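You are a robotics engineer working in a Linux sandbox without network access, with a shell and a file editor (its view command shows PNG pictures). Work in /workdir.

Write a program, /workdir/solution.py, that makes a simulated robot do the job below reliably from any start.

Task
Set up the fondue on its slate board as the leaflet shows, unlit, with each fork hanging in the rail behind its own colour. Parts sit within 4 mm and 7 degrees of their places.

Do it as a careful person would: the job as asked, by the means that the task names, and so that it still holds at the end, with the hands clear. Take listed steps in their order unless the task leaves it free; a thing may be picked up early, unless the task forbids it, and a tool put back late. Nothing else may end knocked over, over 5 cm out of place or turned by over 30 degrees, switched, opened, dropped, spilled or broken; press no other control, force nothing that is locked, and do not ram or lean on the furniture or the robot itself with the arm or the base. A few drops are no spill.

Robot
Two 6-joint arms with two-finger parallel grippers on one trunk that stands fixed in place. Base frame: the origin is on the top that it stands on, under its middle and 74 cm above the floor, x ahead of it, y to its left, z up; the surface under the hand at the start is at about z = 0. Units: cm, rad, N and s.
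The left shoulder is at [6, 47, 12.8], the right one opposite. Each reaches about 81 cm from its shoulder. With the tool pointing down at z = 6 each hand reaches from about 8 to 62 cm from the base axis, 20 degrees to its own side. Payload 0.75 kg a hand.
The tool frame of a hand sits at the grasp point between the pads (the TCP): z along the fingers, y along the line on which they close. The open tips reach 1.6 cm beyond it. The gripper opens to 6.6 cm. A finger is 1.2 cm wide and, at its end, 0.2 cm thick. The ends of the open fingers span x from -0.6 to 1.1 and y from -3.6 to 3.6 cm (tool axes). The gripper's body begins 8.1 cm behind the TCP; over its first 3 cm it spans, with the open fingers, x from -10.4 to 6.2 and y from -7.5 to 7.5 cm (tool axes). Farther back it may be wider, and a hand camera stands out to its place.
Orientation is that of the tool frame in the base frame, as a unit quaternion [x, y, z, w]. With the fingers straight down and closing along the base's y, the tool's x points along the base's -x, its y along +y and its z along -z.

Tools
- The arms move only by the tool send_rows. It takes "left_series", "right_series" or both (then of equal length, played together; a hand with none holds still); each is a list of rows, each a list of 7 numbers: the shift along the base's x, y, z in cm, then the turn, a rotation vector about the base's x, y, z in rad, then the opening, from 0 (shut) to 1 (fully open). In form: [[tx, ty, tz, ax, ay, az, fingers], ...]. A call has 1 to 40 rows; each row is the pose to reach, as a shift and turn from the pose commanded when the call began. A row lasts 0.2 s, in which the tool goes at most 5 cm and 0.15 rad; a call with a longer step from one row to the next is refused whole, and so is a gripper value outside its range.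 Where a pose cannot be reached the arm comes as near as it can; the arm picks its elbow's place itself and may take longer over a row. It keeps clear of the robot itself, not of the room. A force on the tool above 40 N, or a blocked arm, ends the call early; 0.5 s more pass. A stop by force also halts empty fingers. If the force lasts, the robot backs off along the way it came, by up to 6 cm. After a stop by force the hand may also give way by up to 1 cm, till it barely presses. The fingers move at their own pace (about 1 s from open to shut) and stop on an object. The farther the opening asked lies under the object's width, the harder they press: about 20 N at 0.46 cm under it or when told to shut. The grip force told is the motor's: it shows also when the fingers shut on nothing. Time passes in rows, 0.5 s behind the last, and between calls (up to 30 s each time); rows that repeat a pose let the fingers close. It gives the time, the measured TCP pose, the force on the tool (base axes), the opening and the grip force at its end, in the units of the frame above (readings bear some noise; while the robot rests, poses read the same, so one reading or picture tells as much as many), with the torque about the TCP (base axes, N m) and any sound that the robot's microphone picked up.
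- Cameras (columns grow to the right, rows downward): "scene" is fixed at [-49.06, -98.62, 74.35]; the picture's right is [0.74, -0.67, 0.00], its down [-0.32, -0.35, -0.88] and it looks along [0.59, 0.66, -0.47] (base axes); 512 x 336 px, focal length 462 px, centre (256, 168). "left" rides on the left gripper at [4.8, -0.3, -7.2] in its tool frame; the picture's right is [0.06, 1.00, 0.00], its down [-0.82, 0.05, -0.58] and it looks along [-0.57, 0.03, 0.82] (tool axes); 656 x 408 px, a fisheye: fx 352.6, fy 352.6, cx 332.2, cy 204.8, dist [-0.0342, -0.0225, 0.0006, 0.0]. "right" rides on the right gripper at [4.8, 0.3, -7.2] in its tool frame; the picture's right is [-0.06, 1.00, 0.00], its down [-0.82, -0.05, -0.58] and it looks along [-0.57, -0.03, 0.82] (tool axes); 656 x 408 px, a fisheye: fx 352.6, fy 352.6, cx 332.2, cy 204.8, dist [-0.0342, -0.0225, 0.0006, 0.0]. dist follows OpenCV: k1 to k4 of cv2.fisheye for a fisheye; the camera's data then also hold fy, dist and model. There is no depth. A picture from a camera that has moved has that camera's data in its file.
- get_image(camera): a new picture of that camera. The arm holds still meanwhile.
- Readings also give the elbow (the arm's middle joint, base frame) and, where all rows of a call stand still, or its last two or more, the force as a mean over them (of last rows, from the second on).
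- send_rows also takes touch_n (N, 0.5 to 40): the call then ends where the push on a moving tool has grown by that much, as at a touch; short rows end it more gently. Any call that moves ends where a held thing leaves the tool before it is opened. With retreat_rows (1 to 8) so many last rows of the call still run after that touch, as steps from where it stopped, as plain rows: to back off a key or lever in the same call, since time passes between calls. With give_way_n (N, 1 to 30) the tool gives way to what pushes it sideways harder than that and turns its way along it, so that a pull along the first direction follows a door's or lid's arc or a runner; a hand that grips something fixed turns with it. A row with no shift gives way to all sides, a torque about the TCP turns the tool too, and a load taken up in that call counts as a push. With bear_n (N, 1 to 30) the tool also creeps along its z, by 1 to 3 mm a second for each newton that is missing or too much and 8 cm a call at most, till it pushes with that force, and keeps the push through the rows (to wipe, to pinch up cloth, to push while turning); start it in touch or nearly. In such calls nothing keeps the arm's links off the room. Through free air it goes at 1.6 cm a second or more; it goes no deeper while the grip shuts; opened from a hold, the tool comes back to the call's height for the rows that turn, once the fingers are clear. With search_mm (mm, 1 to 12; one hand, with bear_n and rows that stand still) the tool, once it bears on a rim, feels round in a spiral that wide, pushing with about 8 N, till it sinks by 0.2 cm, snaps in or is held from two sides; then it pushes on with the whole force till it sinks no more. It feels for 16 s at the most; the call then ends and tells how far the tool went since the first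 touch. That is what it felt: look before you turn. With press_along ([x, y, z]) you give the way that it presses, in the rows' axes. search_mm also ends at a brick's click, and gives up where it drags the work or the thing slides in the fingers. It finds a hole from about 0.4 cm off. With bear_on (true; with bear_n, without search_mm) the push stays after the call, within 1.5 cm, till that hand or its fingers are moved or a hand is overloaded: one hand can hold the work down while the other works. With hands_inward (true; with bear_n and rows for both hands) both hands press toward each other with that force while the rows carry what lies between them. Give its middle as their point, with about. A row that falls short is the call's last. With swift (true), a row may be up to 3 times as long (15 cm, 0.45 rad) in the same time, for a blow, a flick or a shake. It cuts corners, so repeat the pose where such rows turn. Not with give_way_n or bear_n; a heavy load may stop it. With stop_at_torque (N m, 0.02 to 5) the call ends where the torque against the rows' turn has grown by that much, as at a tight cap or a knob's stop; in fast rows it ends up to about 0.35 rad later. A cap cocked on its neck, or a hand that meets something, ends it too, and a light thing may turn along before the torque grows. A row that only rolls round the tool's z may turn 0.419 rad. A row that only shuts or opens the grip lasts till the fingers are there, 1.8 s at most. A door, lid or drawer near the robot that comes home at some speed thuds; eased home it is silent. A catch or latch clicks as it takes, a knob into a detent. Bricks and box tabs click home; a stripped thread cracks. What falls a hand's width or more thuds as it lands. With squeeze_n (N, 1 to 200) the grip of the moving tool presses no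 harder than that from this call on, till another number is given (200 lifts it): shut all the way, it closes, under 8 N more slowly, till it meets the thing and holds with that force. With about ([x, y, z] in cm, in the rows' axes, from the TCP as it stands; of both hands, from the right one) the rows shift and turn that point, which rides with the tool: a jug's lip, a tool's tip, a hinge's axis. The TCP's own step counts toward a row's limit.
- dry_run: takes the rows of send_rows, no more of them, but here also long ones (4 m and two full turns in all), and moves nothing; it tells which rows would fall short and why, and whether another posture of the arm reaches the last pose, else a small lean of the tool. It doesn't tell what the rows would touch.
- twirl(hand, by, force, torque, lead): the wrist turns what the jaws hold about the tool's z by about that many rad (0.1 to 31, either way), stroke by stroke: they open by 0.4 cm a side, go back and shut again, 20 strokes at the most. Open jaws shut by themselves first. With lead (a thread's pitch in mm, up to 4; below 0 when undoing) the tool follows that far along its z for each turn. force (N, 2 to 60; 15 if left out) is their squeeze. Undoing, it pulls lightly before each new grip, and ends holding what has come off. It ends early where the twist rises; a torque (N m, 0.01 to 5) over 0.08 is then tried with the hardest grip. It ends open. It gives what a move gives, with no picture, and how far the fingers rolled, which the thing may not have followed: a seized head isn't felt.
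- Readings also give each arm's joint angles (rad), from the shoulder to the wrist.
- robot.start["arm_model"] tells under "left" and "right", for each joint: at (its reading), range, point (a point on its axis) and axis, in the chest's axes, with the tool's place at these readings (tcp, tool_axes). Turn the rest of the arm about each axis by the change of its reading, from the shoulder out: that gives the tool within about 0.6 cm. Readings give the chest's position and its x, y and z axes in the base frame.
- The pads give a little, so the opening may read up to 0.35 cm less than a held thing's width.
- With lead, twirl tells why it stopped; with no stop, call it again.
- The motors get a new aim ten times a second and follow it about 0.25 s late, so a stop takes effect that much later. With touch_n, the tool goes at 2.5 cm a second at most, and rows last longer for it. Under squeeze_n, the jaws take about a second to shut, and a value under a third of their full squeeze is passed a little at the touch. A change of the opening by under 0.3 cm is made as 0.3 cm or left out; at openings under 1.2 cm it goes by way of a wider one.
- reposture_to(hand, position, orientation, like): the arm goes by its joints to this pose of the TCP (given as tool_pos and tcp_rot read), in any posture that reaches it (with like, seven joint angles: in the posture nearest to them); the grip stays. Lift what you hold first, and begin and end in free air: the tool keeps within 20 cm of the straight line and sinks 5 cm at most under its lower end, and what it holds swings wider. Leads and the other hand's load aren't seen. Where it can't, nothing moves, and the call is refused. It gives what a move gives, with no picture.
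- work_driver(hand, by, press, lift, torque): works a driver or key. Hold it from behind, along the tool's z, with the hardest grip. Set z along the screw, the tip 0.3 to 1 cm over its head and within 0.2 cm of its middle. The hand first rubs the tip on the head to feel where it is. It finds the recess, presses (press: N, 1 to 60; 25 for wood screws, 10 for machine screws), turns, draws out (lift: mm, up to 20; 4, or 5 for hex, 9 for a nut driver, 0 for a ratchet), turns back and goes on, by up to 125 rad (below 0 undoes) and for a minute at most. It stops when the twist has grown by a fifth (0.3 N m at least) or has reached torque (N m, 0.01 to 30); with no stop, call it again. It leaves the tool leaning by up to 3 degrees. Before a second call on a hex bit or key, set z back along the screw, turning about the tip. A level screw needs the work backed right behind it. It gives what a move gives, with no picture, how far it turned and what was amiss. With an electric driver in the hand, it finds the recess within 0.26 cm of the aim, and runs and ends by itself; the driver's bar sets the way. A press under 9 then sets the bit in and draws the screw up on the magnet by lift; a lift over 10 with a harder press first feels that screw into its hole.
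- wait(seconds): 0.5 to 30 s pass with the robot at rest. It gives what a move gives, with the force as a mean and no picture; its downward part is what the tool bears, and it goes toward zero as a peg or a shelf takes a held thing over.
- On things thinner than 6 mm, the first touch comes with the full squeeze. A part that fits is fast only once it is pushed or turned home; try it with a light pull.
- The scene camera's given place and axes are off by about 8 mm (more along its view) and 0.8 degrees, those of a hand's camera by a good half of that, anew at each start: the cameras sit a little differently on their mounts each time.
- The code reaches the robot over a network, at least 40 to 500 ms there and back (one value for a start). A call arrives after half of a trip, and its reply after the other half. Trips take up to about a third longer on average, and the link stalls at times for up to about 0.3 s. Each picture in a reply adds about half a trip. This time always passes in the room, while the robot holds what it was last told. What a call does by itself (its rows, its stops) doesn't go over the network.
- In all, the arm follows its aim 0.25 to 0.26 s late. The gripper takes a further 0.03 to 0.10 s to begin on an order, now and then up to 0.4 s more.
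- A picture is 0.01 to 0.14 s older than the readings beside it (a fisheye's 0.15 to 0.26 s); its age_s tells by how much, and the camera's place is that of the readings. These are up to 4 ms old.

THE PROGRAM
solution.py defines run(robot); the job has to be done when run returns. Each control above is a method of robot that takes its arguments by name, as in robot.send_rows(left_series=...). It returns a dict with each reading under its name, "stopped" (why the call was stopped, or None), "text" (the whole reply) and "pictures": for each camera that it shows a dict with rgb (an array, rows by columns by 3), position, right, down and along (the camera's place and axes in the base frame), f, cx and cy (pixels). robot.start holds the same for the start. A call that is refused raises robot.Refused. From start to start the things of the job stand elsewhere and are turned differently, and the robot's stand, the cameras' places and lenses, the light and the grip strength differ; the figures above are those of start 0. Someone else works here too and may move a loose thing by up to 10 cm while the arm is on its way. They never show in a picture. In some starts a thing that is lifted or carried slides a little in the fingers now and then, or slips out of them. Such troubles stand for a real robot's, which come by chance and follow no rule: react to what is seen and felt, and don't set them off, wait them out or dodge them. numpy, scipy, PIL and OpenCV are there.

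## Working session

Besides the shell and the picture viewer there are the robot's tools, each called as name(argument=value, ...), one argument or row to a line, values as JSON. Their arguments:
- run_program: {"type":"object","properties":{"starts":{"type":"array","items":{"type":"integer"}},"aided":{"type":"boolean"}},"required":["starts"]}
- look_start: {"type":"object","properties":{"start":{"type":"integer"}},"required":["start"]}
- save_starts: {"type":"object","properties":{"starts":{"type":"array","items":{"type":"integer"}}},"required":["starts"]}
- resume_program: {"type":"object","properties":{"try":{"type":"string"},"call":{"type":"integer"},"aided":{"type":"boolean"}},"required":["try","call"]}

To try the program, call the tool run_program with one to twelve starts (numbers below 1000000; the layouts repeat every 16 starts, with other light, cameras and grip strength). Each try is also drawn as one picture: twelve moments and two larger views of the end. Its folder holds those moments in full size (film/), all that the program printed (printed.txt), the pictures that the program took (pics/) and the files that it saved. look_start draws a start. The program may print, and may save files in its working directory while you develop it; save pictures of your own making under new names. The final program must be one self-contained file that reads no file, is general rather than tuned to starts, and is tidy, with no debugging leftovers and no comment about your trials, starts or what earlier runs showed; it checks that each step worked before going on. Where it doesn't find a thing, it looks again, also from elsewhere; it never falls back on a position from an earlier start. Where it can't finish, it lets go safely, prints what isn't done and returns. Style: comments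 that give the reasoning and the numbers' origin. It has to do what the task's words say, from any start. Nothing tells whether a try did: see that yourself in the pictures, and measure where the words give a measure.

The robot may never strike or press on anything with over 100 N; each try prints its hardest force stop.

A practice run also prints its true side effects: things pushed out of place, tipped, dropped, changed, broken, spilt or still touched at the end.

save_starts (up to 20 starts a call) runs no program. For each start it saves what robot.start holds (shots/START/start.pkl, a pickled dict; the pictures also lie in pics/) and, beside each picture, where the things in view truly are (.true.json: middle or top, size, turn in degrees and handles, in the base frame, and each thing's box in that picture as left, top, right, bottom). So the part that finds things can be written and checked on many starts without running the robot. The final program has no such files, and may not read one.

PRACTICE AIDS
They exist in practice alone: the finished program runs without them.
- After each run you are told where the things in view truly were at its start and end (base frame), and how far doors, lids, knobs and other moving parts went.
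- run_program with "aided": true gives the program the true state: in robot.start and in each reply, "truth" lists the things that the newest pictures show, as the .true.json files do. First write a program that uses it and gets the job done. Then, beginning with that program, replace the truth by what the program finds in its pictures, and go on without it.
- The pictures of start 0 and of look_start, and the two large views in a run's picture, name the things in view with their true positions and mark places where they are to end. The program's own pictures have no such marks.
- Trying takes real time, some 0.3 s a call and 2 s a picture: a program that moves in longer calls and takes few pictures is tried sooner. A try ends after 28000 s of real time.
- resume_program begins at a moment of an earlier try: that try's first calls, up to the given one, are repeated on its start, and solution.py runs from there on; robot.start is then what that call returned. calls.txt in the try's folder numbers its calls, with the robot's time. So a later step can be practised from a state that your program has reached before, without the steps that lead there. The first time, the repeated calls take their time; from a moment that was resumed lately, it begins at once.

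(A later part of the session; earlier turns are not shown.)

```bash
cd /workdir && cat src/40*.py src/50*.py
```

```text
# ---------------------------------------------------------------------------------------------
# An arm: its calibration, its bulk, and how it is moved
# ---------------------------------------------------------------------------------------------

FULL_OPENING = 6.6
ROW_SHIFT, ROW_TURN = 4.0, 0.13  # per row; send_rows allows 5 cm and 0.15 rad
BLOCKED_LAG = 1.9                # twice as much as friction holds a sinking hand back
ROWS_PER_CALL = 20               # keeps a call's whole turn under half a circle

# The hand as balls in the tool's frame (a finger's y counts from its gripping face), from the
# task's figures and side views of the gripper: slide, camera, motor, bracket and wrist.
FINGER_BALLS = np.array([(0.1, 0.2, 1.3, 0.27), (0.7, 0.2, 1.3, 0.27), (0.0, 0.4, 0.5, 0.5), (0.75, 0.4, 0.5, 0.5),
                         (-0.1, 0.7, -0.8, 0.8), (0.8, 0.7, -0.8, 0.8), (0.3, 1.1, -2.6, 1.5), (0.3, 2.2, -5.2, 2.5)])
PALM_BALLS = np.array([(0.3, -5.2, -8.8, 2.7), (0.3, -1.8, -8.8, 2.7), (0.3, 1.8, -8.8, 2.7), (0.3, 5.2, -8.8, 2.7),
                       (5.0, 0, -7.9, 1.7), (-1.5, 0, -12, 3.6), (1.0, 0, -16, 3.8), (0, 0, -20, 3.8),
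                       (-5.5, 0, -12.5, 2.5), (-8.6, 0, -11.5, 3.0)])
FOREARM_BALLS = 5


def hand_balls(opening):
    finger = FINGER_BALLS + (0, opening / 2, 0, 0)
    return np.vstack([finger, finger * (1, -1, 1, 1), PALM_BALLS])


class Arm:
    # What is calibrated, with its expected size: six joint zeros (the wrist's make up the "2 to 6
    # degrees"), the shoulder's place, and the camera's turn and shift on its mount.
    ERROR_SIZES = np.array([0.025, 0.01, 0.01, 0.07, 0.05, 0.05, 0.7, 0.7, 0.2] + [0.006] * 3 + [0.6] * 3)

    def __init__(self, robot, side):
        start = robot.start
        self.robot, self.side, self.other = robot, side, None
        shoulder = np.add(start["arm_model"][side]["point"][1], start["chest position"])
        self.as_read = Chain(shoulder, 1 if side == "right" else -1, np.zeros(6))
        self.load, self.hold = None, None  # the thing in the hand, and its pose in the tool's frame
        self.held_width = 0.0             # the opening when it was gripped
        self.read(start)
        self.command, self.grip = self.reading, 1.0
        self.slack = np.zeros(6)  # how far each joint is reckoned to stick behind its command
        picture, camera = start["pictures"][side], np.eye(4)
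        camera[:3] = np.stack([picture[key] for key in ("right", "down", "along", "position")], 1)
        self.given_mount = to_pose(to_step(inv(self.reading) @ camera))
        self.set_errors(np.zeros(15))
        self.parked = self.as_read.joints(shift(*shoulder + (20, 0, 17)) @ aimed(0.0, 0.0))  # high, at its own side

    def set_errors(self, errors):
        self.errors = errors
        self.chain = Chain(self.as_read.shoulder + errors[6:9], self.as_read.sense, errors[:6])
        self.mount = self.given_mount @ to_pose(errors[9:])

    def read(self, reply):
        self.reading = shift(*reply[self.side + "_tool_pos"])
        self.reading[:3, :3] = Rotation.from_quat(reply[self.side + "_tcp_rot"]).as_matrix()
        self.q = self.as_read.joints(self.reading)  # finer than the joints' own 1.5 mrad steps
        self.opening = reply[self.side + "_grip_width"]
        if self.load:
            self.load.pose = self.tool @ self.hold

    @property
    def tool(self):
        """Where the tool truly is."""
        return self.chain.tool(self.q)

    @property
    def aim(self):
        """Where it has been sent, the joints' sticking allowed for."""
        return self.chain.tool(self.as_read.joints(self.command) - self.slack)

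    @property
    def friction(self):
        """How far a joint's command has to lead before it moves: three quarters of what slow moves
        show, so that making up for it never overshoots. The shoulder's grows with its load."""
        reach = np.linalg.norm((point(self.reading, (0, 0, -HAND)) - self.as_read.shoulder)[:2])
        return np.array([0.0018, 0.002 + 0.00018 * reach, 0.005, 0.0015, 0.002, 0.0005])

    @property
    def lag(self):
        """How far the tool stands above its aim. Friction makes up to 1 cm of it, the rest is a push."""
        return self.reading[2, 3] - self.command[2, 3]

    def camera(self, q):
        return self.chain.tool(q) @ self.mount

    def bearing(self, place):
        return np.arctan2(place[1] - self.chain.shoulder[1], place[0] - self.chain.shoulder[0])

    def balls(self, q, opening=None, loaded=True):
        """The bulk of forearm, hand and load."""
        _, wrist, tool = self.chain.frames(q)
        sets = [carry(wrist, np.array([(0, 0, -6.0 * (i + 1), 3.6) for i in range(FOREARM_BALLS)])),
                carry(tool, hand_balls(self.opening if opening is None else opening))]
        if loaded and self.load:
            sets.append(carry(tool @ self.hold, self.load.balls))
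        return np.concatenate(sets, -2)

    def upper_balls(self, q):
        return carry(self.chain.frames(q)[0], np.array([(-2, 0, -d, 4.5) for d in (6, 13, 20, 27)]))

    def send(self, commands):
        """Play commanded poses, one a row."""
        for i in range(0, len(commands), ROWS_PER_CALL):
            batch = np.array(commands[i:i + ROWS_PER_CALL])
            rows = np.c_[batch[:, :3, 3] - self.command[:3, 3], to_step(batch @ inv(self.command))[:, :3],
                         np.full(len(batch), self.grip)]
            try:
                reply = self.robot.send_rows(**{self.side + "_series": rows.tolist()})
            except self.robot.Refused as refusal:
                raise Trouble(f"a move was refused: {refusal}")
            self.read(reply)
            self.other.read(reply)
            for step in np.diff(self.as_read.joints(np.concatenate([self.command[None], batch])), axis=0):
                self.slack = np.clip(self.slack + step, -self.friction, self.friction)
            self.command = batch[-1]
            lag = to_step(inv(self.reading) @ self.command)
            # Friction and load explain up to 3 cm and 0.1 rad. Beyond that, or after a stop, the
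            # robot has set its command back to about where the tool is.
            if (reply["stopped"] or "short" in reply["text"]
                    or np.linalg.norm(lag[3:]) > 3.5 or np.linalg.norm(lag[:3]) > 0.15):
                self.command = self.reading
                raise Trouble(f"the {self.side} arm was stopped")
            if self.load and self.opening < 0.4 * self.held_width:
                part, self.load = self.load, None
                part.pose, part.lost = None, True
                raise Trouble(f"the {part.name} has slipped out")

    def follow(self, path, pace=1.0):
        """Go along a finely spaced path of joint readings, easing in and out."""
        poses = np.concatenate([self.command[None], self.as_read.tool(path)])
        steps = to_step(inv(poses[:-1]) @ poses[1:])
        cost = np.maximum(np.linalg.norm(steps[:, 3:], axis=1) / ROW_SHIFT, np.linalg.norm(steps[:, :3], axis=1) / ROW_TURN)
        done = np.r_[0, np.cumsum(cost + 1e-9)] / pace
        count = int(np.ceil(done[-1]))
        speeds = np.r_[0.35, 0.7, np.ones(count - 2), 0.7, 0.35] if count > 1 else np.ones(1)
        where = np.interp(np.cumsum(speeds) / speeds.sum() * done[-1], done, np.arange(len(done)))
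        index = np.minimum(where.astype(int), len(steps) - 1)
        self.send(poses[index] @ to_pose(steps[index] * (where - index)[:, None]))

    def straight(self, start, end):
        """Joint readings along the straight way between two true poses."""
        step = to_step(inv(start) @ end)
        count = 2 + int(max(np.linalg.norm(step[3:]), np.linalg.norm(step[:3]) * 20))
        return self.chain.joints(start @ to_pose(np.linspace(0, 1, count)[:, None] * step))

    def steer(self, aim):
        """Go to a new aim on a straight line; joints that have to turn back get their lead at once."""
        path = self.straight(self.aim, aim)
        if joint_room(path[-1]) < min(-0.12, joint_room(path[0])) or np.abs(np.diff(path, axis=0)).max() > 1:
            raise Trouble(f"the {self.side} arm is at the end of its reach")
        way = path[-1] - path[0]
        lead = self.slack + np.minimum(abs(way) / 0.003, 1) * (np.sign(way) * self.friction - self.slack)
        self.follow(path[1:] + lead, pace=0.5)

    def nudge(self, offset):
        self.steer(shift(*offset) @ self.aim)

    def miss(self, goal, frame):
        """The turn and shift (world axes) that would bring a frame riding on the tool to its goal."""
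        now = self.tool @ frame
        return to_step(goal @ inv(now))[:3], goal[:3, 3] - now[:3, 3]

    def correct(self, frame, twist, offset):
        """Add a turn about that frame's origin and a shift to the aim."""
        pivot = (self.aim @ frame)[:3, 3]
        self.steer(to_pose([*twist, *pivot + offset]) @ shift(*-pivot) @ self.aim)

    def settle(self, goal, frame=np.eye(4), across=0.06, height=0.2, angle=0.015, tries=12):
        """Bring a frame on the tool to its goal. The joints stick up to 1 cm short of their aim, so
        what is missing is added to the aim until the readings agree. Returns whether they do."""
        for _ in range(tries):
            twist, offset = self.miss(goal, frame)
            turned, level = np.linalg.norm(twist) < angle, abs(offset[2]) < height
            if turned and level and np.linalg.norm(offset[:2]) < across:
                return True
            if self.lag > BLOCKED_LAG and offset[2] < 0:
                break
            self.correct(frame, twist * (0.0 if turned else 0.7), offset * (0.85, 0.85, 0.3 if level else 0.85))
        return False

    def glide(self, start, goal, steps, frame=np.eye(4)):
        """Go along a line in steps, each of which also makes up for the error of the one before."""
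        for waypoint in np.linspace(start, goal, steps + 1)[1:]:
            twist, offset = self.miss(waypoint, frame)
            if self.lag > BLOCKED_LAG and offset[2] < 0:
                raise Trouble(f"the {self.side} hand has come down on something")
            self.correct(frame, 0.6 * twist, offset)

    def set_opening(self, width):
        """The fingers need about a second for their whole way, and may begin 0.5 s late."""
        self.grip = float(np.clip(width / FULL_OPENING, 0, 1))
        self.send([self.command] * (2 + int(abs(width - self.opening) * 0.7)))

    def picture(self):
        self.send([self.command])  # a picture is up to 0.26 s old, so the arm has to rest first
        return View(self.robot.get_image(camera=self.side)["pictures"][self.side], self)


# ---------------------------------------------------------------------------------------------
# The bench: what stands where, and how a hand gets about without touching it
# ---------------------------------------------------------------------------------------------

TABLE = Solid((-200, -200, -9), (200, 200, 0))
ROBOT_SOLIDS = [tube(4.8, 0, 90),  # the trunk, and each arm's foot plate and column
                *(tube(radius, 0, top, x=6, y=y) for radius, top in ((10.8, 1.2), (6.5, 9)) for y in (47, -47))]
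TRAVEL_MARGIN = 3.0  # on the move the tool trails and sags by up to 2 cm
DETOURS = ((0, 0), (5, 0), (10, 0), (16, 4), (3, 10), (12, 12), (22, 12))  # up, and back toward the shoulder


class Bench:
    def __init__(self, robot):
        self.arms = left, right = Arm(robot, "left"), Arm(robot, "right")
        left.other, right.other = right, left
        self.board = Thing("board", board_shape, BOARD_SOLIDS, level=RAIL_TOP)
        self.rest = Thing("fork rest", rest_shape, level=0.5, period=PI, patches=("wood", grid(span(8.4, 4.2), (-2, 2), [0.6])),
                          solids=[Solid((-12.2, -6.2, 0), (12.2, 6.2, 0.6)),
                                  *(Solid((-12.2, y - 0.5, 0), (12.2, y + 0.5, 1.3)) for y in (-5.2, 5.2))])
        self.leaflet = Thing("leaflet", leaflet_shape, [Solid((-21, -1, -15), (21, 30, 0), pose=LEAFLET_FACE)], level=0.5,
                             patches=("steel", apply(LEAFLET_FACE, grid((-18, -3, 2, 18), (3, 7), [0]))))
        self.leaflet.headings = span(0.7, 0.02) - PI / 2  # it faces the reader
        self.parts = the_parts()
        self.things = [self.board, self.rest, self.leaflet, *self.parts]
        # Until the table has been surveyed: the rail's height everywhere, and a leaflet anywhere beyond x = 42.
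        self.unexplored = [Solid((-9, -99, 0), (99, 99, RAIL_TOP)),
                           Solid((0, -99, 0), (40, 99, 30), pose=shift(x=42) @ turn("y", PI / 6))]

    def solids(self, without=()):
        things = [t for t in self.things if t.pose is not None and t not in without]
        return [TABLE, *ROBOT_SOLIDS, *self.unexplored] + [solid.at(t.pose) for t in things for solid in t.solids]

    def put(self, thing, pose):
        """Note where a thing has been found. What is on the board moves with it."""
        if thing is self.board:
            for part in self.parts:
                if part.pose is not None and not self.holder(part) and (abs(point(inv(thing.pose), part.pose[:3, 3])[:2]) < (14.5, 10)).all():
                    part.pose = pose @ inv(thing.pose) @ part.pose
        thing.pose, thing.lost = pose, False

    def holder(self, part):
        return next((arm for arm in self.arms if arm.load is part), None)

    def exposed(self, thing, pose):
        """A thing's shape less the samples that other things hide, found by probing along the sight lines."""
        solids = [solid.at(t.pose) for t in self.things for solid in t.solids
                  if t is not thing and t.pose is not None and np.linalg.norm((t.pose - pose)[:2, 3]) < 25]
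        ranges = np.geomspace(0.5, 14, 24)[:, None]

        def shape(eye):
            outline = thing.shape(eye)
            places = apply(pose, outline[:, :3])
            rays = np.c_[unit(point(pose, eye) - places), np.full(len(places), 0.05)]
            return outline[gap(np.pad(places, ((0, 0), (0, 1)))[:, None] + rays[:, None] * ranges, solids) > 0]
        return shape

    def clearance(self, arm, q):
        """The free space round an arm and its load, for each of a stack of postures."""
        balls, upper = arm.balls(q), arm.upper_balls(q)
        other = np.vstack([arm.other.balls(arm.other.q), arm.other.upper_balls(arm.other.q)])
        return np.minimum.reduce([gap(balls, self.solids([arm.load])),
                                  gap_between(np.concatenate([balls, upper], -2), other),
                                  gap_between(balls[..., FOREARM_BALLS:, :], upper)])

    def backed_off(self, arm, q, up, back):
        tool = arm.chain.tool(q)
        bearing = arm.bearing(point(tool, (0, 0, -HAND)))
        there = shift(-back * np.cos(bearing), -back * np.sin(bearing), up) @ tool
        return np.clip(arm.chain.joints(there), JOINT_LOW, JOINT_HIGH)

    def path_through(self, arm, stops):
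        """Joint readings through the stops, about 1.5 cm apart."""
        legs = [np.linspace(a, b, 2 + int(effort(a, b) / 1.5))[1:] for a, b in zip(stops, stops[1:])]
        path = np.vstack([stops[0], *legs])
        if arm.load and arm.load.keep_level:
            tools = arm.chain.tool(path)
            wanted = np.einsum("nij,nj->ni", tools[:, :3, :3], unit(np.linspace(*tools[[0, -1], 2, :3], len(path))))
            wrists = tools @ shift(z=-HAND)
            for _ in range(2):
                righting = Rotation.from_rotvec(np.cross(wanted, UP))
                wrists[:, :3, :3], wanted = righting.as_matrix() @ wrists[:, :3, :3], righting.apply(wanted)
            level = arm.chain.joints(wrists @ shift(z=HAND))
            path = np.clip(path + wrap(level - path), np.minimum(JOINT_LOW, path), np.maximum(JOINT_HIGH, path))
        return path

    def route(self, arm, goal):
        """The shortest way, straight or by backed-off postures, that keeps the margin.
        Near its ends a way only has to gain room steadily."""
        ends = [[self.backed_off(arm, q, *detour) for detour in DETOURS] for q in (arm.q, goal)]
        ways = [(arm.q, a, b, goal) for a, b in itertools.product(*ends)]
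        ways += [(arm.q, a, arm.parked, b, goal) for a, b in itertools.product(ends[0][::2], ends[1][::2])]
        best, best_lack = None, TRAVEL_MARGIN / 2
        for stops in sorted(ways, key=lambda s: sum(map(effort, s, s[1:]))):
            path = self.path_through(arm, stops)
            room = self.clearance(arm, path)
            gone = np.r_[0, np.cumsum(effort(path[:-1], path[1:]))]
            need = np.minimum(np.minimum(room[0] + 0.15 * gone, room[-1] + 0.15 * (gone[-1] - gone)), TRAVEL_MARGIN)
            lack = ((need - room) * TRAVEL_MARGIN / np.maximum(need, 1.0)).max()
            if lack < 0.4:
                return path
            if lack < best_lack:
                best, best_lack = path, lack
        return best

    def travel(self, arm, goal):
        path = self.route(arm, goal)
        if path is None:
            raise Trouble(f"the {arm.side} arm finds no free way")
        arm.follow(path, pace=0.7 if arm.load else 1.0)

    def park(self, arm):
        if effort(arm.q, arm.parked) > 8:
            self.travel(arm, arm.parked)

    def viewpoints(self, arm, target, distances, elevations, offs, rolls=(0.0,), margin=TRAVEL_MARGIN):
        """Free postures from which the camera looks at a point. The offs are the angles between
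        the sight line and the tool's z: the picture spans 0.03 to 1.2 rad, and from 0.45 rad on
        the fingers hide its sides."""
        azimuth, distance, elevation, off, roll = grid(np.arange(-PI, PI, PI / 12), distances, elevations, offs, rolls).T
        q = arm.chain.joints(shift(*target) @ aimed(azimuth, PI / 2 - elevation) @ turn("z", roll)
                             @ shift(z=-distance) @ turn("y", off) @ shift(*-arm.mount[:3, 3]))
        q = q[joint_room(q) > 0]
        return q[self.clearance(arm, q) > margin]
```

```bash
cd /workdir && cat src/60*.py src/65*.py
```

```text
# ---------------------------------------------------------------------------------------------
# Calibration on the board
# ---------------------------------------------------------------------------------------------

BOARD_VIEWS = 8  # for each arm; with them its 15 errors are known well enough for about 2 mm
Sighting = collections.namedtuple("Sighting", "view camera_on_board weights")


def weighted(fit):
    """A matrix that turns a fitted pose's error into standard deviations. No fit counts as better
    than 0.1 degrees and 0.3 mm, which is as well as the arm's model holds."""
    covariance = inv(fit.information + 1e-3 * np.eye(6)) + np.diag([0.0017] * 3 + [0.03] * 3) ** 2
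    return np.linalg.cholesky(inv(covariance)).T


def find_rail(view):
    """The board's pose as it appears in a picture. The rail's row of colours is unlike anything else."""
    for guess in spot(rail_shape, np.eye(4), RAIL_TOP, np.arange(0, 2 * PI, 0.05), flat_slopes([view], RAIL_TOP)):
        fit = Fit(rail_shape, guess, [view], (0.1, 0.1, 0.1, 3, 3, 3))
        if fit.count > 110 and fit.match > 0.7:
            return fit.pose
    return None


class Calibration:
    """Finds the arms' errors and the board's place that best explain all sightings of the board.
    The fingers' place in the pictures ties each camera to its tool."""

    def __init__(self, bench):
        self.bench, self.sightings, self.fingers, self.cost = bench, [], {}, 0.0
        self.jumps = []  # the sightings just before which someone has moved the board
        # The unknowns: both arms' errors, the board's x, y and heading, and their change at each jump.
        self.values = np.r_[np.zeros(30), bench.board.pose[:2, 3], heading(bench.board.pose)]

    def views(self, arm):
        return [s.view for s in self.sightings if s.view.arm is arm]

    def add(self, view):
        """Look for the board near where it should appear, then in the whole picture."""
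        doubt = 0.16 if len(self.views(view.arm)) < 3 else 0.05
        turns = grid(span(doubt, 0.011), span(doubt, 0.011), span(doubt, 0.04))
        poses = view.pose @ to_pose(np.c_[turns, 0 * turns]) @ inv(view.pose) @ self.bench.board.pose
        for near in (True, False):
            guess = best_of(board_shape, poses, [view]) if near else find_rail(view)
            fit = guess is not None and Fit(board_shape, guess, [view], (0.1, 0.1, 0.1, 3, 3, 3))
            if fit and fit.count > 100 and fit.match > 0.6:
                self.sightings.append(Sighting(view, inv(fit.pose) @ view.pose, weighted(fit)))
                self.solve()
                return
        note('calib view rejected')  #DEV

    def add_fingers(self, arm):
        views = self.views(arm)
        view = views[-1].of_tool(np.mean([view.rgb for view in views], 0))
        shape = fingers_shape(view.opening)
        guess = best_of(shape, shift(*grid(span(1.2, 0.1), span(1.2, 0.1), span(1.2, 0.3)).T), [view])
        self.fingers[arm] = inv(view.pose) @ Fit(shape, guess, [view], (1e-4,) * 3 + (0.5,) * 3).pose
        self.solve()

    def misfit(self, values, jumps):
        """Puts these values to use, and returns what they leave unexplained, in standard deviations."""
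        moved = np.arange(len(self.sightings))[:, None] >= [0, *jumps]
        x, y, angle = (moved @ values[30:].reshape(-1, 3)).T
        boards, rows = shift(x, y) @ turn("z", angle), []
        self.bench.board.pose = boards[-1]
        for arm, errors in zip(self.bench.arms, values[:30].reshape(2, -1)):
            arm.set_errors(errors)
            rows.append(errors / Arm.ERROR_SIZES)
            own = [(s.view.q, *s[1:], board) for s, board in zip(self.sightings, boards) if s.view.arm is arm]
            if own:
                q, camera_on_board, weights, board = map(np.array, zip(*own))
                rows.append(np.einsum("nij,nj->ni", weights, to_step(camera_on_board @ inv(arm.camera(q)) @ board)).ravel())
            if arm in self.fingers:
                rows.append((arm.mount @ self.fingers[arm])[:3, 3] / 0.02)
        return np.concatenate(rows)

    def adjusted(self, jumps):
        values = np.pad(self.values, (0, 3 * (len(jumps) - len(self.jumps))))
        sizes = np.r_[Arm.ERROR_SIZES, Arm.ERROR_SIZES, np.tile((1, 1, 0.05), 1 + len(jumps))]
        for loss in ("linear", "soft_l1"):
            result = least_squares(self.misfit, values, x_scale=sizes, loss=loss, f_scale=2.0, ftol=1e-3, args=(jumps,))
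            values = result.x
        return result.cost + 15 * len(jumps), jumps, values  # a jump has to explain far more than chance would

    def solve(self):
        """A sighting's six figures add about 3 to the cost. If one adds much more, the board may have been moved."""
        trials = [self.adjusted(self.jumps)]
        if trials[0][0] > self.cost + 15:
            trials += [self.adjusted([*self.jumps, i]) for i in range(1, len(self.sightings)) if i not in self.jumps]
        self.cost, self.jumps, self.values = min(trials, key=lambda trial: trial[0])
        return np.sqrt(np.mean(self.misfit(self.values, self.jumps) ** 2))

    def tour(self, arm, count):
        """Look at the board from postures that differ from each other as much as possible."""
        bench, visited = self.bench, [arm.q] + [view.q for view in self.views(arm)]
        bench.park(arm.other)
        for _ in range(2 * count):
            known = len(self.views(arm))
            if known >= count:
                return
            q = bench.viewpoints(arm, point(bench.board.pose, (0, 2, 5)), (25, 32), np.radians([35, 50, 65, 80]),
                                 (0.35, 0.65), (-0.7, 0.0, 0.7), margin=6.0 if known < 3 else 4.0)
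            q = q[point(inv(bench.board.pose) @ arm.camera(q), (0, 0, 0))[:, 1] < 16]  # not from far behind the rail
            if not len(q):
                break
            apart = np.linalg.norm((q[:, None] - np.array(visited)) * (1.5, 2, 1.5, 1, 1.5, 0.5), axis=-1).min(1)
            visited.append(q[np.argmax(apart)])
            path = bench.route(arm, visited[-1])
            if path is not None:
                arm.follow(path)
                self.add(arm.picture())
        raise Trouble(f"the {arm.side} camera did not see the board often enough")


# ---------------------------------------------------------------------------------------------
# Finding things
# ---------------------------------------------------------------------------------------------

# High views for the left arm (the right one mirrors them): the TCP's x, y, z and the tool's azimuth.
# The camera looks outward from under the hand, so together they cover the table from the shoulders on.
BOARD_LOOKOUTS = ((30, 10, 30, -0.2), (36, 26, 32, -0.9), (20, 10, 32, 0.0), (34, 40, 33, 0.0))
TABLE_LOOKOUTS = ((17, 13, 31, -1.2), (12, 31, 31, -1.3), (29, 29, 34, -0.7), (36, 44, 34, -0.3), (19, 37, 31, -0.6), (21, 48, 31, 0.1))


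class Eyes:
    def __init__(self, bench):
        self.bench = bench

    def look_out(self, arm, lookout):
        x, y, z, azimuth = np.multiply(lookout, (1, -arm.chain.sense, 1, -arm.chain.sense))
        self.bench.park(arm.other)
        arm.grip = 1.0
        self.bench.travel(arm, np.clip(arm.chain.joints(shift(x, y, z) @ aimed(azimuth, 0.0)), JOINT_LOW, JOINT_HIGH))
        return arm.picture()

    def find_board(self):
        for lookout, arm in itertools.product(BOARD_LOOKOUTS, self.bench.arms):
            view = self.look_out(arm, lookout)
            pose = find_rail(view)
            if pose is not None:
                self.bench.board.pose = shift(*point(pose, (0, 0, 6))[:2]) @ turn("z", heading(pose))
                return view
        raise Trouble("the board is nowhere in sight")

    def calibrate(self):
        """One arm looks before and after the other, so that a move of the board between them shows."""
        view = self.find_board()
        calibration = Calibration(self.bench)
        calibration.add(view)
        for arm, count in ((view.arm, BOARD_VIEWS - 2), (view.arm.other, BOARD_VIEWS), (view.arm, BOARD_VIEWS)):
            calibration.tour(arm, count)
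        for arm in self.bench.arms:
            calibration.add_fingers(arm)
        if calibration.solve() > 2.5:
            raise Trouble("the pictures of the board do not agree")
        self.bench.board.lost = False

    def paint_share(self, thing, pose, views):
        """The share of a thing's patches that are nearer in tint to its own paint than to any other."""
        if not thing.patches:
            return 1.0
        paint, places = thing.patches
        found = [view.colours(apply(pose, places)[None]) for view in views]
        tints = tint(np.vstack([colours[seen] for colours, seen in found]))
        if not len(tints):
            return 0.0
        # Gloss and shade change a paint's saturation more than its hue, so strong tints are levelled.
        levelled = lambda t: t / (np.linalg.norm(t, axis=-1, keepdims=True) + 0.15)
        own = levelled(tint(PAINT[paint]))
        rivals = [r for r in levelled(tint(np.array(list(PAINT.values())))) if np.linalg.norm(r - own) > 0.28]
        apart = np.linalg.norm(levelled(tints)[:, None] - np.array([own, *rivals]), axis=-1)
        return np.mean(apart.argmin(1) == 0)

    def fit_near(self, thing, views, guess, reach, twist, rise=0.02, tip=0.005, turning=0.1):
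        """Fit a resting thing within that distance and turn of a guess; rise and tip are the doubts
        about its height and its lean. The fit's credit (0 to 1) says how sure it is."""
        shape, steps = self.bench.exposed(thing, guess), span(reach, max(0.1, reach / 10))
        stacks = [shift(*grid(steps, steps).T) @ swivelled(guess, a) for a in span(twist if thing.period else 0, 0.05)]
        start = np.concatenate(stacks)[np.argmax([scores(shape, poses, views) for poses in stacks])]
        fit = Fit(shape, start, views, (tip, tip, turning if thing.period else 1e-4, 0.5, 0.5, rise))
        fit.credit = fit.match * min(self.paint_share(thing, fit.pose, views) / 0.6, 1) * min(fit.count / 40, 1)
        return fit

    def search(self, thing, views, flats):
        """Look for a thing in its niches, then anywhere in these pictures, and note its pose if it is there."""
        for lying in [None, *thing.lyings]:
            if lying is None:
                guesses = [self.bench.board.pose @ niche for niche in thing.niches]
            else:
                level = round(thing.level + lying[2, 3], 2)
                if level not in flats:
                    flats[level] = flat_slopes(views, level)
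                guesses = spot(thing.shape, lying, level, thing.headings, flats[level], 8)
            fits = []
            for guess in guesses:
                edges = apply(guess, thing.shape(point(inv(guess), (0, 0, 500)))[:, :3])
                merit = [view.sees(edges).mean() / np.linalg.norm(view.eye - edges.mean(0)) for view in views]
                near = [views[i] for i in np.argsort(merit)[::-1][:2]]
                if len(fits) == 3 or self.paint_share(thing, guess, near) < 0.3:
                    continue
                if thing.period and 1 < thing.level < RAIL_TOP:  # handle, legs and lugs lie off the level that was searched
                    turns = [swivelled(guess, a) for a in np.arange(0, thing.period, 0.06)]
                    guess = max(turns, key=lambda pose: scores(thing.shape, pose[None], near)[0])
                fits.append(self.fit_near(thing, near, guess, 5.0 if thing is self.bench.leaflet else 0.4, 0.05))
                fits[-1].views = near  #DEV
            best = max(fits, key=lambda fit: fit.credit, default=None)
            if best: shown('search ' + thing.name, thing, best, best.views, quiet=best.credit > thing.least_credit + 0.1 and len(_LOG['views']) < 40 and lying is not None or best.credit < thing.least_credit - 0.15)  #DEV
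            if best and best.credit > thing.least_credit:
                return self.bench.put(thing, best.pose)

    def survey(self):
        """Look over the whole table for the things that are lost; for what stays so, look again from elsewhere."""
        views = []
        for lookouts in (TABLE_LOOKOUTS, BOARD_LOOKOUTS):
            lost, flats = [thing for thing in self.bench.things if thing.lost], {}
            if lost:
                views += [self.look_out(arm, lookout) for arm in self.bench.arms if not arm.load for lookout in lookouts]
            for thing in lost:
                self.search(thing, views, flats)

    def confirm(self, part, view):
        """Measure a part from close by before it is gripped: someone may have moved it."""
        if isinstance(part, Fork) and lean(part.pose) < 0.5:
            fit = self.fit_near(part, [view], part.pose, 0.3, 0.0, rise=0.1, tip=0.02, turning=0.01)
        else:
            fit = self.fit_near(part, [view], part.pose, 1.0, 0.1, rise=0.05)
        shown('confirm', part, fit, [view])  #DEV
        if fit.credit < 0.5:
            part.lost = True
            raise Trouble(f"the {part.name} is not where it was")
        part.pose = fit.pose

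    def register(self, view):
        """Correct a picture's pose by the board in it, which takes out the calibration's last
        millimetres. Returns a list with the picture, or an empty one if it shows too little of the board."""
        board = self.bench.board
        fit = Fit(self.bench.exposed(board, board.pose), board.pose, [view], (0.005,) * 3 + (0.2,) * 3)
        if fit.count >= 60 and (fit.match < 0.7 or np.linalg.norm((fit.pose - board.pose)[:3, 3]) > 0.4): shown('register', board, fit, [view])  #DEV
        if fit.count < 60:
            return []
        if fit.match < 0.5 or np.linalg.norm((fit.pose - board.pose)[:2, 3]) > 0.7:
            board.lost = True
            raise Trouble("the board is not where it was")
        view.place(board.pose @ inv(fit.pose) @ view.pose)
        return [view]

    def look_at(self, arm, targets, distance, elevation, off, keep_clear=None, earlier=()):
        """Take a picture of some points (aiming at the first) with as nearly that distance, elevation
        and place in the picture as can be had, and from another side than the earlier pictures."""
        bench = self.bench
        arm.grip, arm.opening = 1.0, FULL_OPENING
        q = bench.viewpoints(arm, targets[0], distance * np.array([1, 1.25, 1.6, 2.0]), elevation + span(0.3, 0.3), (off, off + 0.25))
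        if keep_clear is not None:
            q = q[gap_between(arm.balls(q), keep_clear) > TRAVEL_MARGIN]
        eyes = arm.camera(q)[:, :3, 3]
        sight = unit(eyes - targets[0])
        cost = (np.linalg.norm(eyes - targets[0], axis=1) / distance + abs(np.arcsin(sight[:, 2]) - elevation)
                + effort(q, arm.q) / 300)
        for view in earlier:
            cost += 2 * (unit(sight[:, :2]) @ unit((view.eye - targets[0])[:2])) ** 4
        solids, other = bench.solids([arm.other.load]), arm.other.balls(arm.other.q, loaded=False)
        for target in targets:
            probes = np.pad(target + (eyes - target)[:, None] * np.linspace(0.1, 0.9, 16)[:, None], ((0, 0), (0, 0), (0, 1)))
            cost += 3 / len(targets) * (np.minimum(gap(probes, solids), gap_between(probes, other)) < 0.3)
        for i in np.argsort(cost)[:5]:
            path = bench.route(arm, q[i])
            if path is not None:
                arm.follow(path)
                return self.register(arm.picture())
        return []

    def measure_hold(self, arm, views):
        """Find how the load sits in the hand. The pads fix it along their closing line (the tool's y),
        but it may have slid across that line or swung about it."""
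        part = arm.load
        if not views:
            raise Trouble(f"there is no clear view of the {part.name}")
        shape, pinch = self.bench.exposed(part, part.pose), arm.tool @ shift(*PINCH)
        fits = []
        for swing, slide in ((0.06, 0.2), (0.4, 1.0)):
            steps = grid(span(swing / 3, 0.03), span(swing, 0.02), [0], span(slide, 0.2), [0], span(slide / 2, 0.2))
            start = best_of(shape, pinch @ to_pose(steps) @ inv(pinch) @ part.pose, views)
            fits.append(Fit(shape, start, views, (0.05, 0.05, part.heading_doubt, 0.3, 0.3, 0.3)))
            if fits[-1].match > 0.65:
                break
        fit = max(fits, key=lambda f: f.match)
        shown('hold', part, fit, views)  #DEV
        if fit.match < 0.4:
            raise Trouble(f"the {part.name} is not seen in the hand")
        part.pose, arm.hold = fit.pose, inv(arm.tool) @ fit.pose
        return fit

    def inspect(self, part, views):
        """Measure a part that has been let go; it may have caught on its seat's rim."""
        fit = Fit(self.bench.exposed(part, part.pose), part.pose, views, (0.03, 0.03, part.heading_doubt, 0.2, 0.2, 0.2))
        shown('inspect', part, fit, views)  #DEV
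        part.pose, part.lost = fit.pose, fit.match < 0.45
```

```bash
cd /workdir && cat src/70*.py src/75*.py src/80*.py; cat dev/harness.py dev/hooks.py dev/build.sh dev/n.sh dev/resume.py dev/x_work.py
```

```text
# ---------------------------------------------------------------------------------------------
# Choosing the arm and the grip
# ---------------------------------------------------------------------------------------------

NEAR, FAR = 3.5, 7.5  # a hand stops this far short of its grip: tips just over the part, and all of it in view
HOVER = 3.5           # a load is carried this high over what it has to clear
EASY = 6.0            # the cost of a move that leaves joints and hand ample room
Move = collections.namedtuple("Move", "cost arm grip goal roll", defaults=(None, None, None, 0.0))


def site_costs(bench, arm, part, pose, depth):
    """The cost of taking or leaving a part at a pose where it sits that deep, for each bearing (rows)
    and grip (columns). It grows as joints near their limits and as the hand nears other things."""
    tools = (pose @ turn("z", BEARINGS)[:, None] @ part.grips).reshape(-1, 4, 4)
    stops = [tools, tools @ shift(z=-NEAR), tools @ shift(z=-FAR), shift(z=(depth + HOVER) / 2) @ tools, shift(z=depth + HOVER) @ tools]
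    q = arm.chain.joints(np.stack(stops, 1))
    room = joint_room(q).min(1)
    usable = np.flatnonzero((room > 0) & (np.ptp(q, axis=1).max(1) < 1.5))
    costs = np.full(len(tools), np.inf)
    if len(usable):
        balls = arm.balls(q[usable], part.opening, loaded=False)
        slim = balls[0, 0, :, 3] < 1  # the fingers' ends, which have to go close to things
        others = bench.solids([part])
        tips = np.minimum(gap(balls[:, :, slim], others).min(1), gap(balls[:, :3, slim], [s.at(pose) for s in part.solids]).min(1))
        bulk = np.minimum(gap(balls[:, :, ~slim], others).min(1), 1.5 + gap(balls[:, :3, ~slim], [s.at(pose) for s in part.solids]).min(1))
        costs[usable] = np.where((tips > -0.25) & (bulk > 0.6), 0.25 / (room[usable] + 0.08) + 2 / np.clip(bulk, 0.6, 3) ** 2, np.inf)
    return costs.reshape(len(BEARINGS), -1) + part.grip_costs / 2


class Site:
    """A place where a part is or may be left."""

    def __init__(self, bench, part, pose):
        self.part, self.pose = part, pose
        self.costs = {arm: site_costs(bench, arm, part, pose, depth_at(bench, part, pose)) for arm in bench.arms}

    def move_to(self, there, turns, turned=0):
        """The cheapest move to another site. The part starts turned by so many of the BEARINGS,
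        and may end turned by any of turns."""
        part, best = self.part, Move(np.inf)
        for (arm, costs), k in itertools.product(self.costs.items(), turns):
            total = (np.roll(costs, -turned, 0) + np.roll(there.costs[arm], -k, 0))[::part.grip_step]
            b, g = np.unravel_index(total.argmin(), total.shape)
            if total[b, g] < best.cost:
                best = Move(total[b, g], arm, turn("z", BEARINGS[b * part.grip_step]) @ part.grips[g], there.pose @ turn("z", BEARINGS[k]))
        return best


def depth_at(bench, part, pose):
    """How far a part has to rise from there to come free."""
    x, y, z = point(inv(bench.board.pose), pose[:3, 3])
    sunk = z > RAIL_TOP - 1 if isinstance(part, Fork) else np.hypot(x, y - BURNER_Y) < 2
    return part.depth if sunk else 0.0


def stopovers(bench, part):
    """Where a part can be left for a change of grip or of hands: a fork in any free hole of the
    rail, anything else on a free spot of the table."""
    others = bench.solids([part])[1:]
    if isinstance(part, Fork):
        poses = [bench.board.pose @ niche for niche in part.niches]
        return [pose for pose in poses if gap(carry(pose, part.balls[-3:]), others) > 1]
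    places = grid(np.arange(14, 44, 3.0), span(30, 3.0))
    poses = shift(*places[np.argsort(np.hypot(*(places - (22, 0)).T))].T)
    spun = np.vstack(carry(turn("z", BEARINGS[::3]), part.balls))
    poses = np.concatenate([shift(*part.pose[:2, 3])[None], poses])
    return poses[gap(carry(poses, spun), others) > 1.5][:4]


def plan(bench, part):
    """The next move for a part: straight to its seat where one grip serves both ends, else to a
    stopover. Where the rail is in the way, a fork is taken with the hand rolled about it."""
    home = Site(bench, part, bench.board.pose @ part.seat)
    alike = range(0, len(BEARINGS), max(1, round(part.period / BEARINGS[1])))
    best, betweens = Move(np.inf), None
    for roll in (0.0, 0.2, -0.2, 0.32, -0.32) if lean(part.pose) > 1 else (0.0,):
        here = Site(bench, part, part.pose @ turn("z", roll))
        moves = [here.move_to(home, alike)]
        if moves[0].cost > EASY:
            betweens = betweens or [Site(bench, part, pose) for pose in stopovers(bench, part)]
            for between, k in itertools.product(betweens, range(len(BEARINGS))):
                first = here.move_to(between, [k])
                moves.append(first._replace(cost=first.cost + between.move_to(home, alike, k).cost + 1))
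        best = min(best, *(m._replace(cost=m.cost + 8 * abs(roll), roll=roll) for m in moves), key=lambda m: m.cost)
        if best.cost < EASY:
            break
    if best.arm is None:
        raise Trouble(f"neither hand can take the {part.name} to its place")
    return best


# ---------------------------------------------------------------------------------------------
# Taking a part and putting it down
# ---------------------------------------------------------------------------------------------

PUSH = 0.7  # cm of extra lag, some 5 N on these soft arms, tell that the load bears on something


class Hands:
    def __init__(self, bench, eyes):
        self.bench, self.eyes = bench, eyes

    def pick(self, part, move):
        bench, arm, planned = self.bench, move.arm, part.pose
        grip = turn("z", move.roll) @ move.grip
        bench.park(arm.other)
        arm.set_opening(part.opening)
        bench.travel(arm, arm.chain.joints(planned @ grip @ shift(z=-FAR)))
        for distance in (FAR, NEAR):
            arm.settle(part.pose @ grip @ shift(z=-distance), across=0.03 * distance, height=0.08 * distance, angle=0.03, tries=5)
            self.eyes.confirm(part, arm.picture())
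            change = to_step(inv(planned) @ part.pose)
            if np.linalg.norm(change[3:]) > 1.5 or np.linalg.norm(change[:3]) > 0.2:
                raise Trouble(f"the {part.name} has been moved")
        tool = part.pose @ grip
        arm.glide(tool @ shift(z=-NEAR), tool, 4)
        arm.settle(tool, across=0.12, height=0.12, angle=0.03, tries=4)
        note('  at grip', *arm.miss(tool, np.eye(4)), arm.lag)  #DEV
        arm.set_opening(0.0)
        note('  closed', arm.opening, *arm.miss(tool, np.eye(4)))  #DEV
        if not -0.45 < arm.opening - part.width < 0.5:
            raise Trouble(f"the fingers have not closed on the {part.name}")
        arm.load, arm.held_width = part, arm.opening
        arm.hold = inv(arm.tool) @ tool @ inv(move.grip)
        arm.hold[1, 3] -= point(arm.hold @ move.grip, PINCH)[1]
        depth = depth_at(bench, part, part.pose)
        tool = arm.tool
        if depth:
            arm.glide(tool, shift(z=depth) @ tool, 3 + int(depth / 2))
        arm.glide(shift(z=depth) @ tool, shift(z=depth + HOVER) @ tool, 3)
        note('  lifted', arm.opening, *arm.miss(shift(z=depth + HOVER) @ tool, np.eye(4)), arm.lag)  #DEV

    def watch(self, arm, goal, depth):
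        """Pictures of the load over its seat from two sides. A fork's tines are out of its own hand's sight."""
        part, eyes = arm.load, self.eyes
        bulk = np.vstack([arm.balls(arm.chain.joints(goal @ inv(arm.hold) @ shift(z=-back)), part.opening) for back in (0, NEAR)])
        if isinstance(part, Fork):
            targets = apply(goal, [(0, 0, z) for z in (2, 0.3, 6, 12)])
            views = eyes.look_at(arm.other, targets, 17, 0.55, 0.35, bulk)
            return views + eyes.look_at(arm.other, targets, 17, 0.55, 0.35, bulk, views)
        return eyes.look_at(arm.other, apply(goal, [(0, 0, depth + 1)]), 20, 0.6, 0.45, bulk) + eyes.register(arm.picture())

    def lower(self, arm, goal, depth):
        """Sink the load until it is home or bears on something, then take the push off again. The force
        readings drown in the joints' friction, so a touch is told by the steps that the load fails to follow."""
        part, owed = arm.load, 0.0
        free = arm.aim @ inv(arm.tool)
        for _ in range(50):
            above = part.pose[2, 3] - goal[2, 3]
            threading = 2.4 < above < depth - 1.6  # only a fork's thin shaft is in the hole
            frame = arm.hold @ shift(z=np.clip(-above, max(part.nose[2, 3], -depth), 0))
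            twist, offset = arm.miss(goal, frame)
            note('    lower', above, offset[:2], twist, 'lag', arm.lag, 'owed', owed, arm.opening)  #DEV
            if owed > (2.0 if threading else PUSH) or above < (0.2 if owed else 0.03):
                break
            step = 0.9 if threading else min(0.3, above + 0.05)
            arm.correct(frame, 0.4 * twist * (owed < 0.2), (*0.5 * offset[:2], -step))
            sunk = above - (part.pose[2, 3] - goal[2, 3])
            owed = owed + step - sunk if sunk < 0.4 * step else 0.0
            if not owed:
                free = arm.aim @ inv(arm.tool)
        if owed > 0.3:
            arm.steer(free @ arm.tool)
        return above

    def place(self, arm, goal):
        bench, part = self.bench, arm.load
        depth = depth_at(bench, part, goal)
        over = lambda height: shift(z=depth + height) @ goal @ part.nose
        bench.travel(arm, arm.chain.joints(over(HOVER) @ inv(arm.hold @ part.nose)))
        for attempt in range(8):
            arm.settle(over(1.2), arm.hold @ part.nose, across=0.2, height=0.4, angle=0.03, tries=5)
            before = part.pose @ part.nose
            self.eyes.measure_hold(arm, self.watch(arm, goal, depth))
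            if np.linalg.norm((part.pose @ part.nose - before)[:3, 3]) > 0.8:
                continue
            ok = arm.settle(over(0.35), arm.hold @ part.nose, across=0.05, height=0.15, tries=8)
            note('  settled', ok, *arm.miss(over(0.35), arm.hold @ part.nose))  #DEV
            above = self.lower(arm, goal, depth)
            note('  lowered', above, part.pose[2, 3] - goal[2, 3], truly(part))  #DEV
            if above < min(0.5 * depth, 1.8) or not depth:
                break
            arm.other.picture()  #DEV
            arm.glide(arm.tool, shift(z=depth + 1 - above) @ arm.tool, 1 + int(depth - above))
        else:
            raise Trouble(f"the {part.name} does not go in")
        arm.load = None
        arm.set_opening(part.opening)
        tool = arm.tool
        arm.glide(tool, tool @ shift(z=-NEAR), 4)
        arm.glide(tool @ shift(z=-NEAR), tool @ shift(z=-FAR), 1)
        self.eyes.inspect(part, [view for a in bench.arms for view in self.eyes.register(a.picture())])
        note('  placed', to_step(inv(goal) @ part.pose).round(2), truly(part))  #DEV


# ---------------------------------------------------------------------------------------------
# The job
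# ---------------------------------------------------------------------------------------------

def seated(bench, part):
    if part.lost:
        return False
    error = inv(bench.board.pose @ part.seat) @ part.pose
    return (np.linalg.norm(error[:2, 3]) < 0.3 and abs(error[2, 3]) < 1 and lean(error) < 0.1
            and (not part.period or abs(wrap(heading(error), part.period)) < 0.1))


def run(robot):
    bench = Bench(robot)
    eyes = Eyes(bench)
    hands = Hands(bench, eyes)
    eyes.calibrate()
    eyes.survey()
    bench.unexplored = []
    checkpoint(bench)  #DEV
    work(bench, eyes, hands)


def work(bench, eyes, hands):
    shoulder = bench.arms[1].chain.shoulder
    forks = sorted(bench.parts[:6], key=lambda f: -np.linalg.norm((bench.board.pose @ f.seat)[:3, 3] - shoulder))
    for part in forks + bench.parts[6:]:
        for _ in range(3):
            if seated(bench, part):
                break
            try:
                eyes.survey()
                if part.lost or seated(bench, part):
                    break
                move = plan(bench, part)
                note('MOVE', part.name, move.arm.side, move.cost, 'tilt', 180 - np.degrees(lean(move.grip)), move.roll, (inv(bench.board.pose) @ move.goal)[:3, 3])  #DEV
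                hands.pick(part, move)
                checkpoint(bench)  #DEV
                hands.place(move.arm, move.goal)
                checkpoint(bench)  #DEV
            except Trouble as trouble:
                note('TROUBLE', trouble)  #DEV
                if any(arm.load or arm.grip == 0 for arm in bench.arms):
                    return

# ======================= development harness (never part of the final file) =======================
import pickle as _pickle, time as _time, traceback as _traceback
_LOG = dict(calls=[], views=[], notes=[])
_STATE = dict(truth=None, t=0.0, tag='')
def _strip(reply):
    r = dict(reply)
    r['pictures'] = {c: {k: v for k, v in p.items() if k != 'rgb'} for c, p in (reply.get('pictures') or {}).items()}
    return r
class _Recorder:
    def __init__(s, robot):
        s._r, s.start, s.Refused = robot, robot.start, robot.Refused
        _LOG['start'] = _strip(robot.start); _STATE['truth'] = robot.start.get('truth')
    def __getattr__(s, name):
        def call(**kw):
            try:
                reply = getattr(s._r, name)(**kw)
            except s.Refused as e:
                _LOG['calls'].append((name, kw, str(e))); raise
            _LOG['calls'].append((name, kw, _strip(reply)))
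            if reply.get('truth'): _STATE['truth'] = reply['truth']
            _STATE['t'] = reply.get('t', _STATE['t'])
            if name == 'send_rows' and (reply['stopped'] or 'short' in reply['text']): note('STOP', reply['stopped'], reply['text'][:300].replace('\n', ' | '))
            return reply
        return call
def note(*a):
    line = f"[{len(_LOG['calls'])} v{len(_LOG['views'])-1} {_STATE['t']:.0f}s] " + ' '.join(str(np.round(x, 3).tolist() if isinstance(x, (np.ndarray, float, np.floating)) else x) for x in a)
    _LOG['notes'].append(line)
    if _STATE.get('echo'): print(line)
_picture = Arm.picture
def _logged_picture(arm):
    v = _picture(arm); v.index = len(_LOG['views'])
    _LOG['views'].append(dict(call=len(_LOG['calls']), side=arm.side, tag=_STATE['tag'], q={a.side: a.q for a in (arm, arm.other)},
                              opening={a.side: a.opening for a in (arm, arm.other)}, errors={a.side: a.errors.copy() for a in (arm, arm.other)}))
    return v
Arm.picture = _logged_picture
_solve = Calibration.solve
def _logged_solve(self):
    r = _solve(self); b = self.bench.board.pose
    _STATE.setdefault('costs', []).append(int(self.cost))
    if len(self.fingers) == 2 and not _STATE.get('said'):
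        _STATE['said'] = 1
        note('calib', _STATE['costs'], self.jumps, r, self.values[30:], *[a.errors for a in self.bench.arms])
    _LOG['errors'] = {a.side: a.errors.copy() for a in self.bench.arms}; _LOG['board'] = b
    return r
Calibration.solve = _logged_solve
#HOOKS
_run = run
def run(robot):
    t0 = _time.process_time()
    try:
        _run(_Recorder(robot))
    except Exception:
        note(_traceback.format_exc()); print(_traceback.format_exc()[-900:])
    finally:
        note('cpu', _time.process_time() - t0)
        if not _STATE.get('echo'):
            _pickle.dump(_LOG, open('log.pkl', 'wb')); open('notes.txt', 'w').write('\n'.join(_LOG['notes']) + '\n')
def shown(what, part, fit, views, quiet=False):
    _LOG.setdefault('fits', []).append(dict(what=what, name=part.name, pose=fit.pose, before=part.pose, views=[v.index for v in views], cams=[v.pose for v in views], match=fit.match,
        poses={t.name: t.pose for t in _STATE['bench'].things}, board=_STATE['bench'].board.pose, credit=getattr(fit, 'credit', None), count=fit.count))
    before = fit.pose if part.pose is None else part.pose; nose = getattr(part, 'nose', np.eye(4))
    if not quiet: note('  %s#%d' % (what, len(_LOG['fits']) - 1), fit.count, round(fit.match, 2), round(getattr(fit, 'credit', 0), 2) or '', 'turn', to_step(fit.pose @ inv(before))[:3].round(2), 'nose', (fit.pose @ nose - before @ nose)[:3, 3].round(2))
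_bench_init = Bench.__init__
def _logged_bench(self, robot):
    _bench_init(self, robot); _STATE['bench'] = self
Bench.__init__ = _logged_bench
def truly(part):
    T = _STATE['truth'] or []
    B = [t for t in T if t['name'] == 'fondue board']; P = [t for t in T if t['name'] == ('fondue fork' if isinstance(part, Fork) else part.name)]
    if not B or not P or part.pose is None: return ''
    t = min(P, key=lambda t: np.linalg.norm(t['centre'] - part.pose[:3, 3])); b = shift(*B[0]['centre'][:2]) @ turn('z', np.radians(B[0]['yaw']))
    return 'TRUE %s %.0f' % (point(inv(b), t['centre']).round(2).tolist(), np.degrees(wrap(np.radians(t['yaw'] - B[0]['yaw']))))
def checkpoint(bench):
    _LOG.setdefault('checkpoints', {})[len(_LOG['calls'])] = dict(poses={t.name: t.pose for t in bench.things},
        arms=[dict(errors=a.errors, command=a.command, grip=a.grip, load=a.load and a.load.name, hold=a.hold, held_width=a.held_width) for a in bench.arms])
#!/bin/bash
# usage: build.sh final | dev [extra files]
cd /workdir
if [ "$1" = final ]; then cat src/*.py | grep -v '#DEV$' > solution.py; else shift; cat src/*.py "$@" > solution.py; sed '/^#HOOKS/r dev/hooks.py' dev/harness.py >> solution.py; fi
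python3 -m py_compile solution.py && wc -l solution.py
#!/bin/bash
# compact notes: n.sh RUNGLOB [extra pattern to drop]
for d in /workdir/runs/$1*; do echo "== $(basename $d)"; grep -v " lower \|at grip\|closed \|lifted\|confirm\|settled\|${2:-zzzz}" $d/notes.txt | sed -E 's/^\[([0-9]+) v-?[0-9]+ [0-9]+s\] +/\1 /; s/, / /g; s/-0\.0([] ])/0\1/g; s/0\.0([] ])/0\1/g; s/([[ -])0\./\1./g' | cut -c1-140; done
# usage: resume.py RUN [CALL]  -> tmp/resume.py (defines resumed(robot) and a run that goes on with the work)
import pickle,sys,base64
L=pickle.load(open(sys.argv[1]+'/log.pkl','rb'))
if len(sys.argv)<3:
    print({k:[a['load'] for a in c['arms'] if a['load']] for k,c in L['checkpoints'].items()}); sys.exit()
blob=base64.b64encode(pickle.dumps((L['start'],L['checkpoints'][int(sys.argv[2])]))).decode()
open('/workdir/tmp/resume.py','w').write(f'''
def resumed(robot):
    import base64
    start, c = _pickle.loads(base64.b64decode("{blob}"))
    now = robot.start; robot.start = start; _LOG['start'] = start
    bench = Bench(robot); bench.unexplored = []
    T = {{t.name: t for t in bench.things}}
    for n, p in c['poses'].items(): T[n].pose = p; T[n].lost = p is None
    for a, s in zip(bench.arms, c['arms']):
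        a.set_errors(s['errors']); a.command, a.grip, a.hold, a.held_width = s['command'], s['grip'], s['hold'], s['held_width']
        a.load = T.get(s['load']); a.read(now if 'left_tool_pos' in now else robot.wait(seconds=0.5))
    _LOG['errors'] = {{a.side: a.errors.copy() for a in bench.arms}}; _LOG['board'] = bench.board.pose
    return bench
''')
def run(robot):
    bench = resumed(robot); eyes = Eyes(bench); work(bench, eyes, Hands(bench, eyes))
```

```bash
cd /workdir && dev/build.sh dev && cat dev/ed.py dev/low.py dev/fits.py && ls runs | tail -5 && df -h . | tail -1
```

```text
1745 solution.py
import glob
def path(n): return glob.glob(f'/workdir/src/{n}_*.py')[0] if isinstance(n,int) else '/workdir/'+n
def sub(n,a,b):
    f=path(n); s=open(f).read()
    if s.count(a)!=1: print('EDIT FAILED',n,s.count(a),a[:70]); return
    open(f,'w').write(s.replace(a,b))
def between(n,a,b,new):
    f=path(n); s=open(f).read()
    if s.count(a)!=1 or b and b not in s[s.index(a)+1:]: print('EDIT FAILED',n,s.count(a),a[:70]); open('/workdir/tmp/failed.txt','w').write(new); return
    i=s.index(a); j=s.index(b,i+1) if b else len(s); open(f,'w').write(s[:i]+new+s[j:])
import re,sys
seq=[]; on=len(sys.argv)<3
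for l in open(sys.argv[1]+'/notes.txt'):
    on=on or sys.argv[2] in l
    if not on: continue
    m=re.match(r'\[(\d+) .*lower (\S+) (\[.*?\])',l)
    if m: seq.append((int(m[1]),float(m[2]),m[3]))
    else:
        if seq: print('   ',seq[0][0],[round(s[1],2) for s in seq[-7:]],seq[min(1,len(seq)-1)][2],seq[-1][2])
        seq=[]
        if re.search('MOVE|TROUBLE|placed|closed|hold',l): print(l.strip().split('] ',1)[1][:90])
exec(open('/workdir/dev/load.py').read())
R=Run(sys.argv[1]); ims=[]; k=float(os.environ.get('K',1.5)); crop=eval(os.environ.get('C','(420,560)'))
T={t.name:t for t in R.bench.things}
for a in sys.argv[2:]:
    if a[0]=='v':
        v=R.view(int(a[1:])); ims.append(lab(draw(v,[],k),a)); continue
    f=R.L['fits'][int(a)]
    for i,c in zip(f['views'],f['cams']):
        v=R.view(i); v.place(c)
        ims.append(lab(draw(v,[(T[f['name']].shape,f['pose'])]+([(board_shape,f.get('board',R.L['board']))] if os.environ.get('B') else []),k,crop),f"{f['what']}#{a} v{i} {f['match']:.2f}"))
if os.path.exists('/workdir/tmp/a.png'): os.remove('/workdir/tmp/a.png')
n=int(os.environ.get('N',3)); h=max(i.shape[0] for i in ims); w=max(i.shape[1] for i in ims)
out=np.zeros((h*((len(ims)+n-1)//n),w*min(n,len(ims)),3),'u1')
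for j,i in enumerate(ims): out[j//n*h:j//n*h+i.shape[0],j%n*w:j%n*w+i.shape[1]]=i
cv2.imwrite('/workdir/tmp/a.png',out[...,::-1])
009_start0
010_start0
011_start0
012_start0
013_start0
/dev/vda        252G  2.5G   79G   4% /
```

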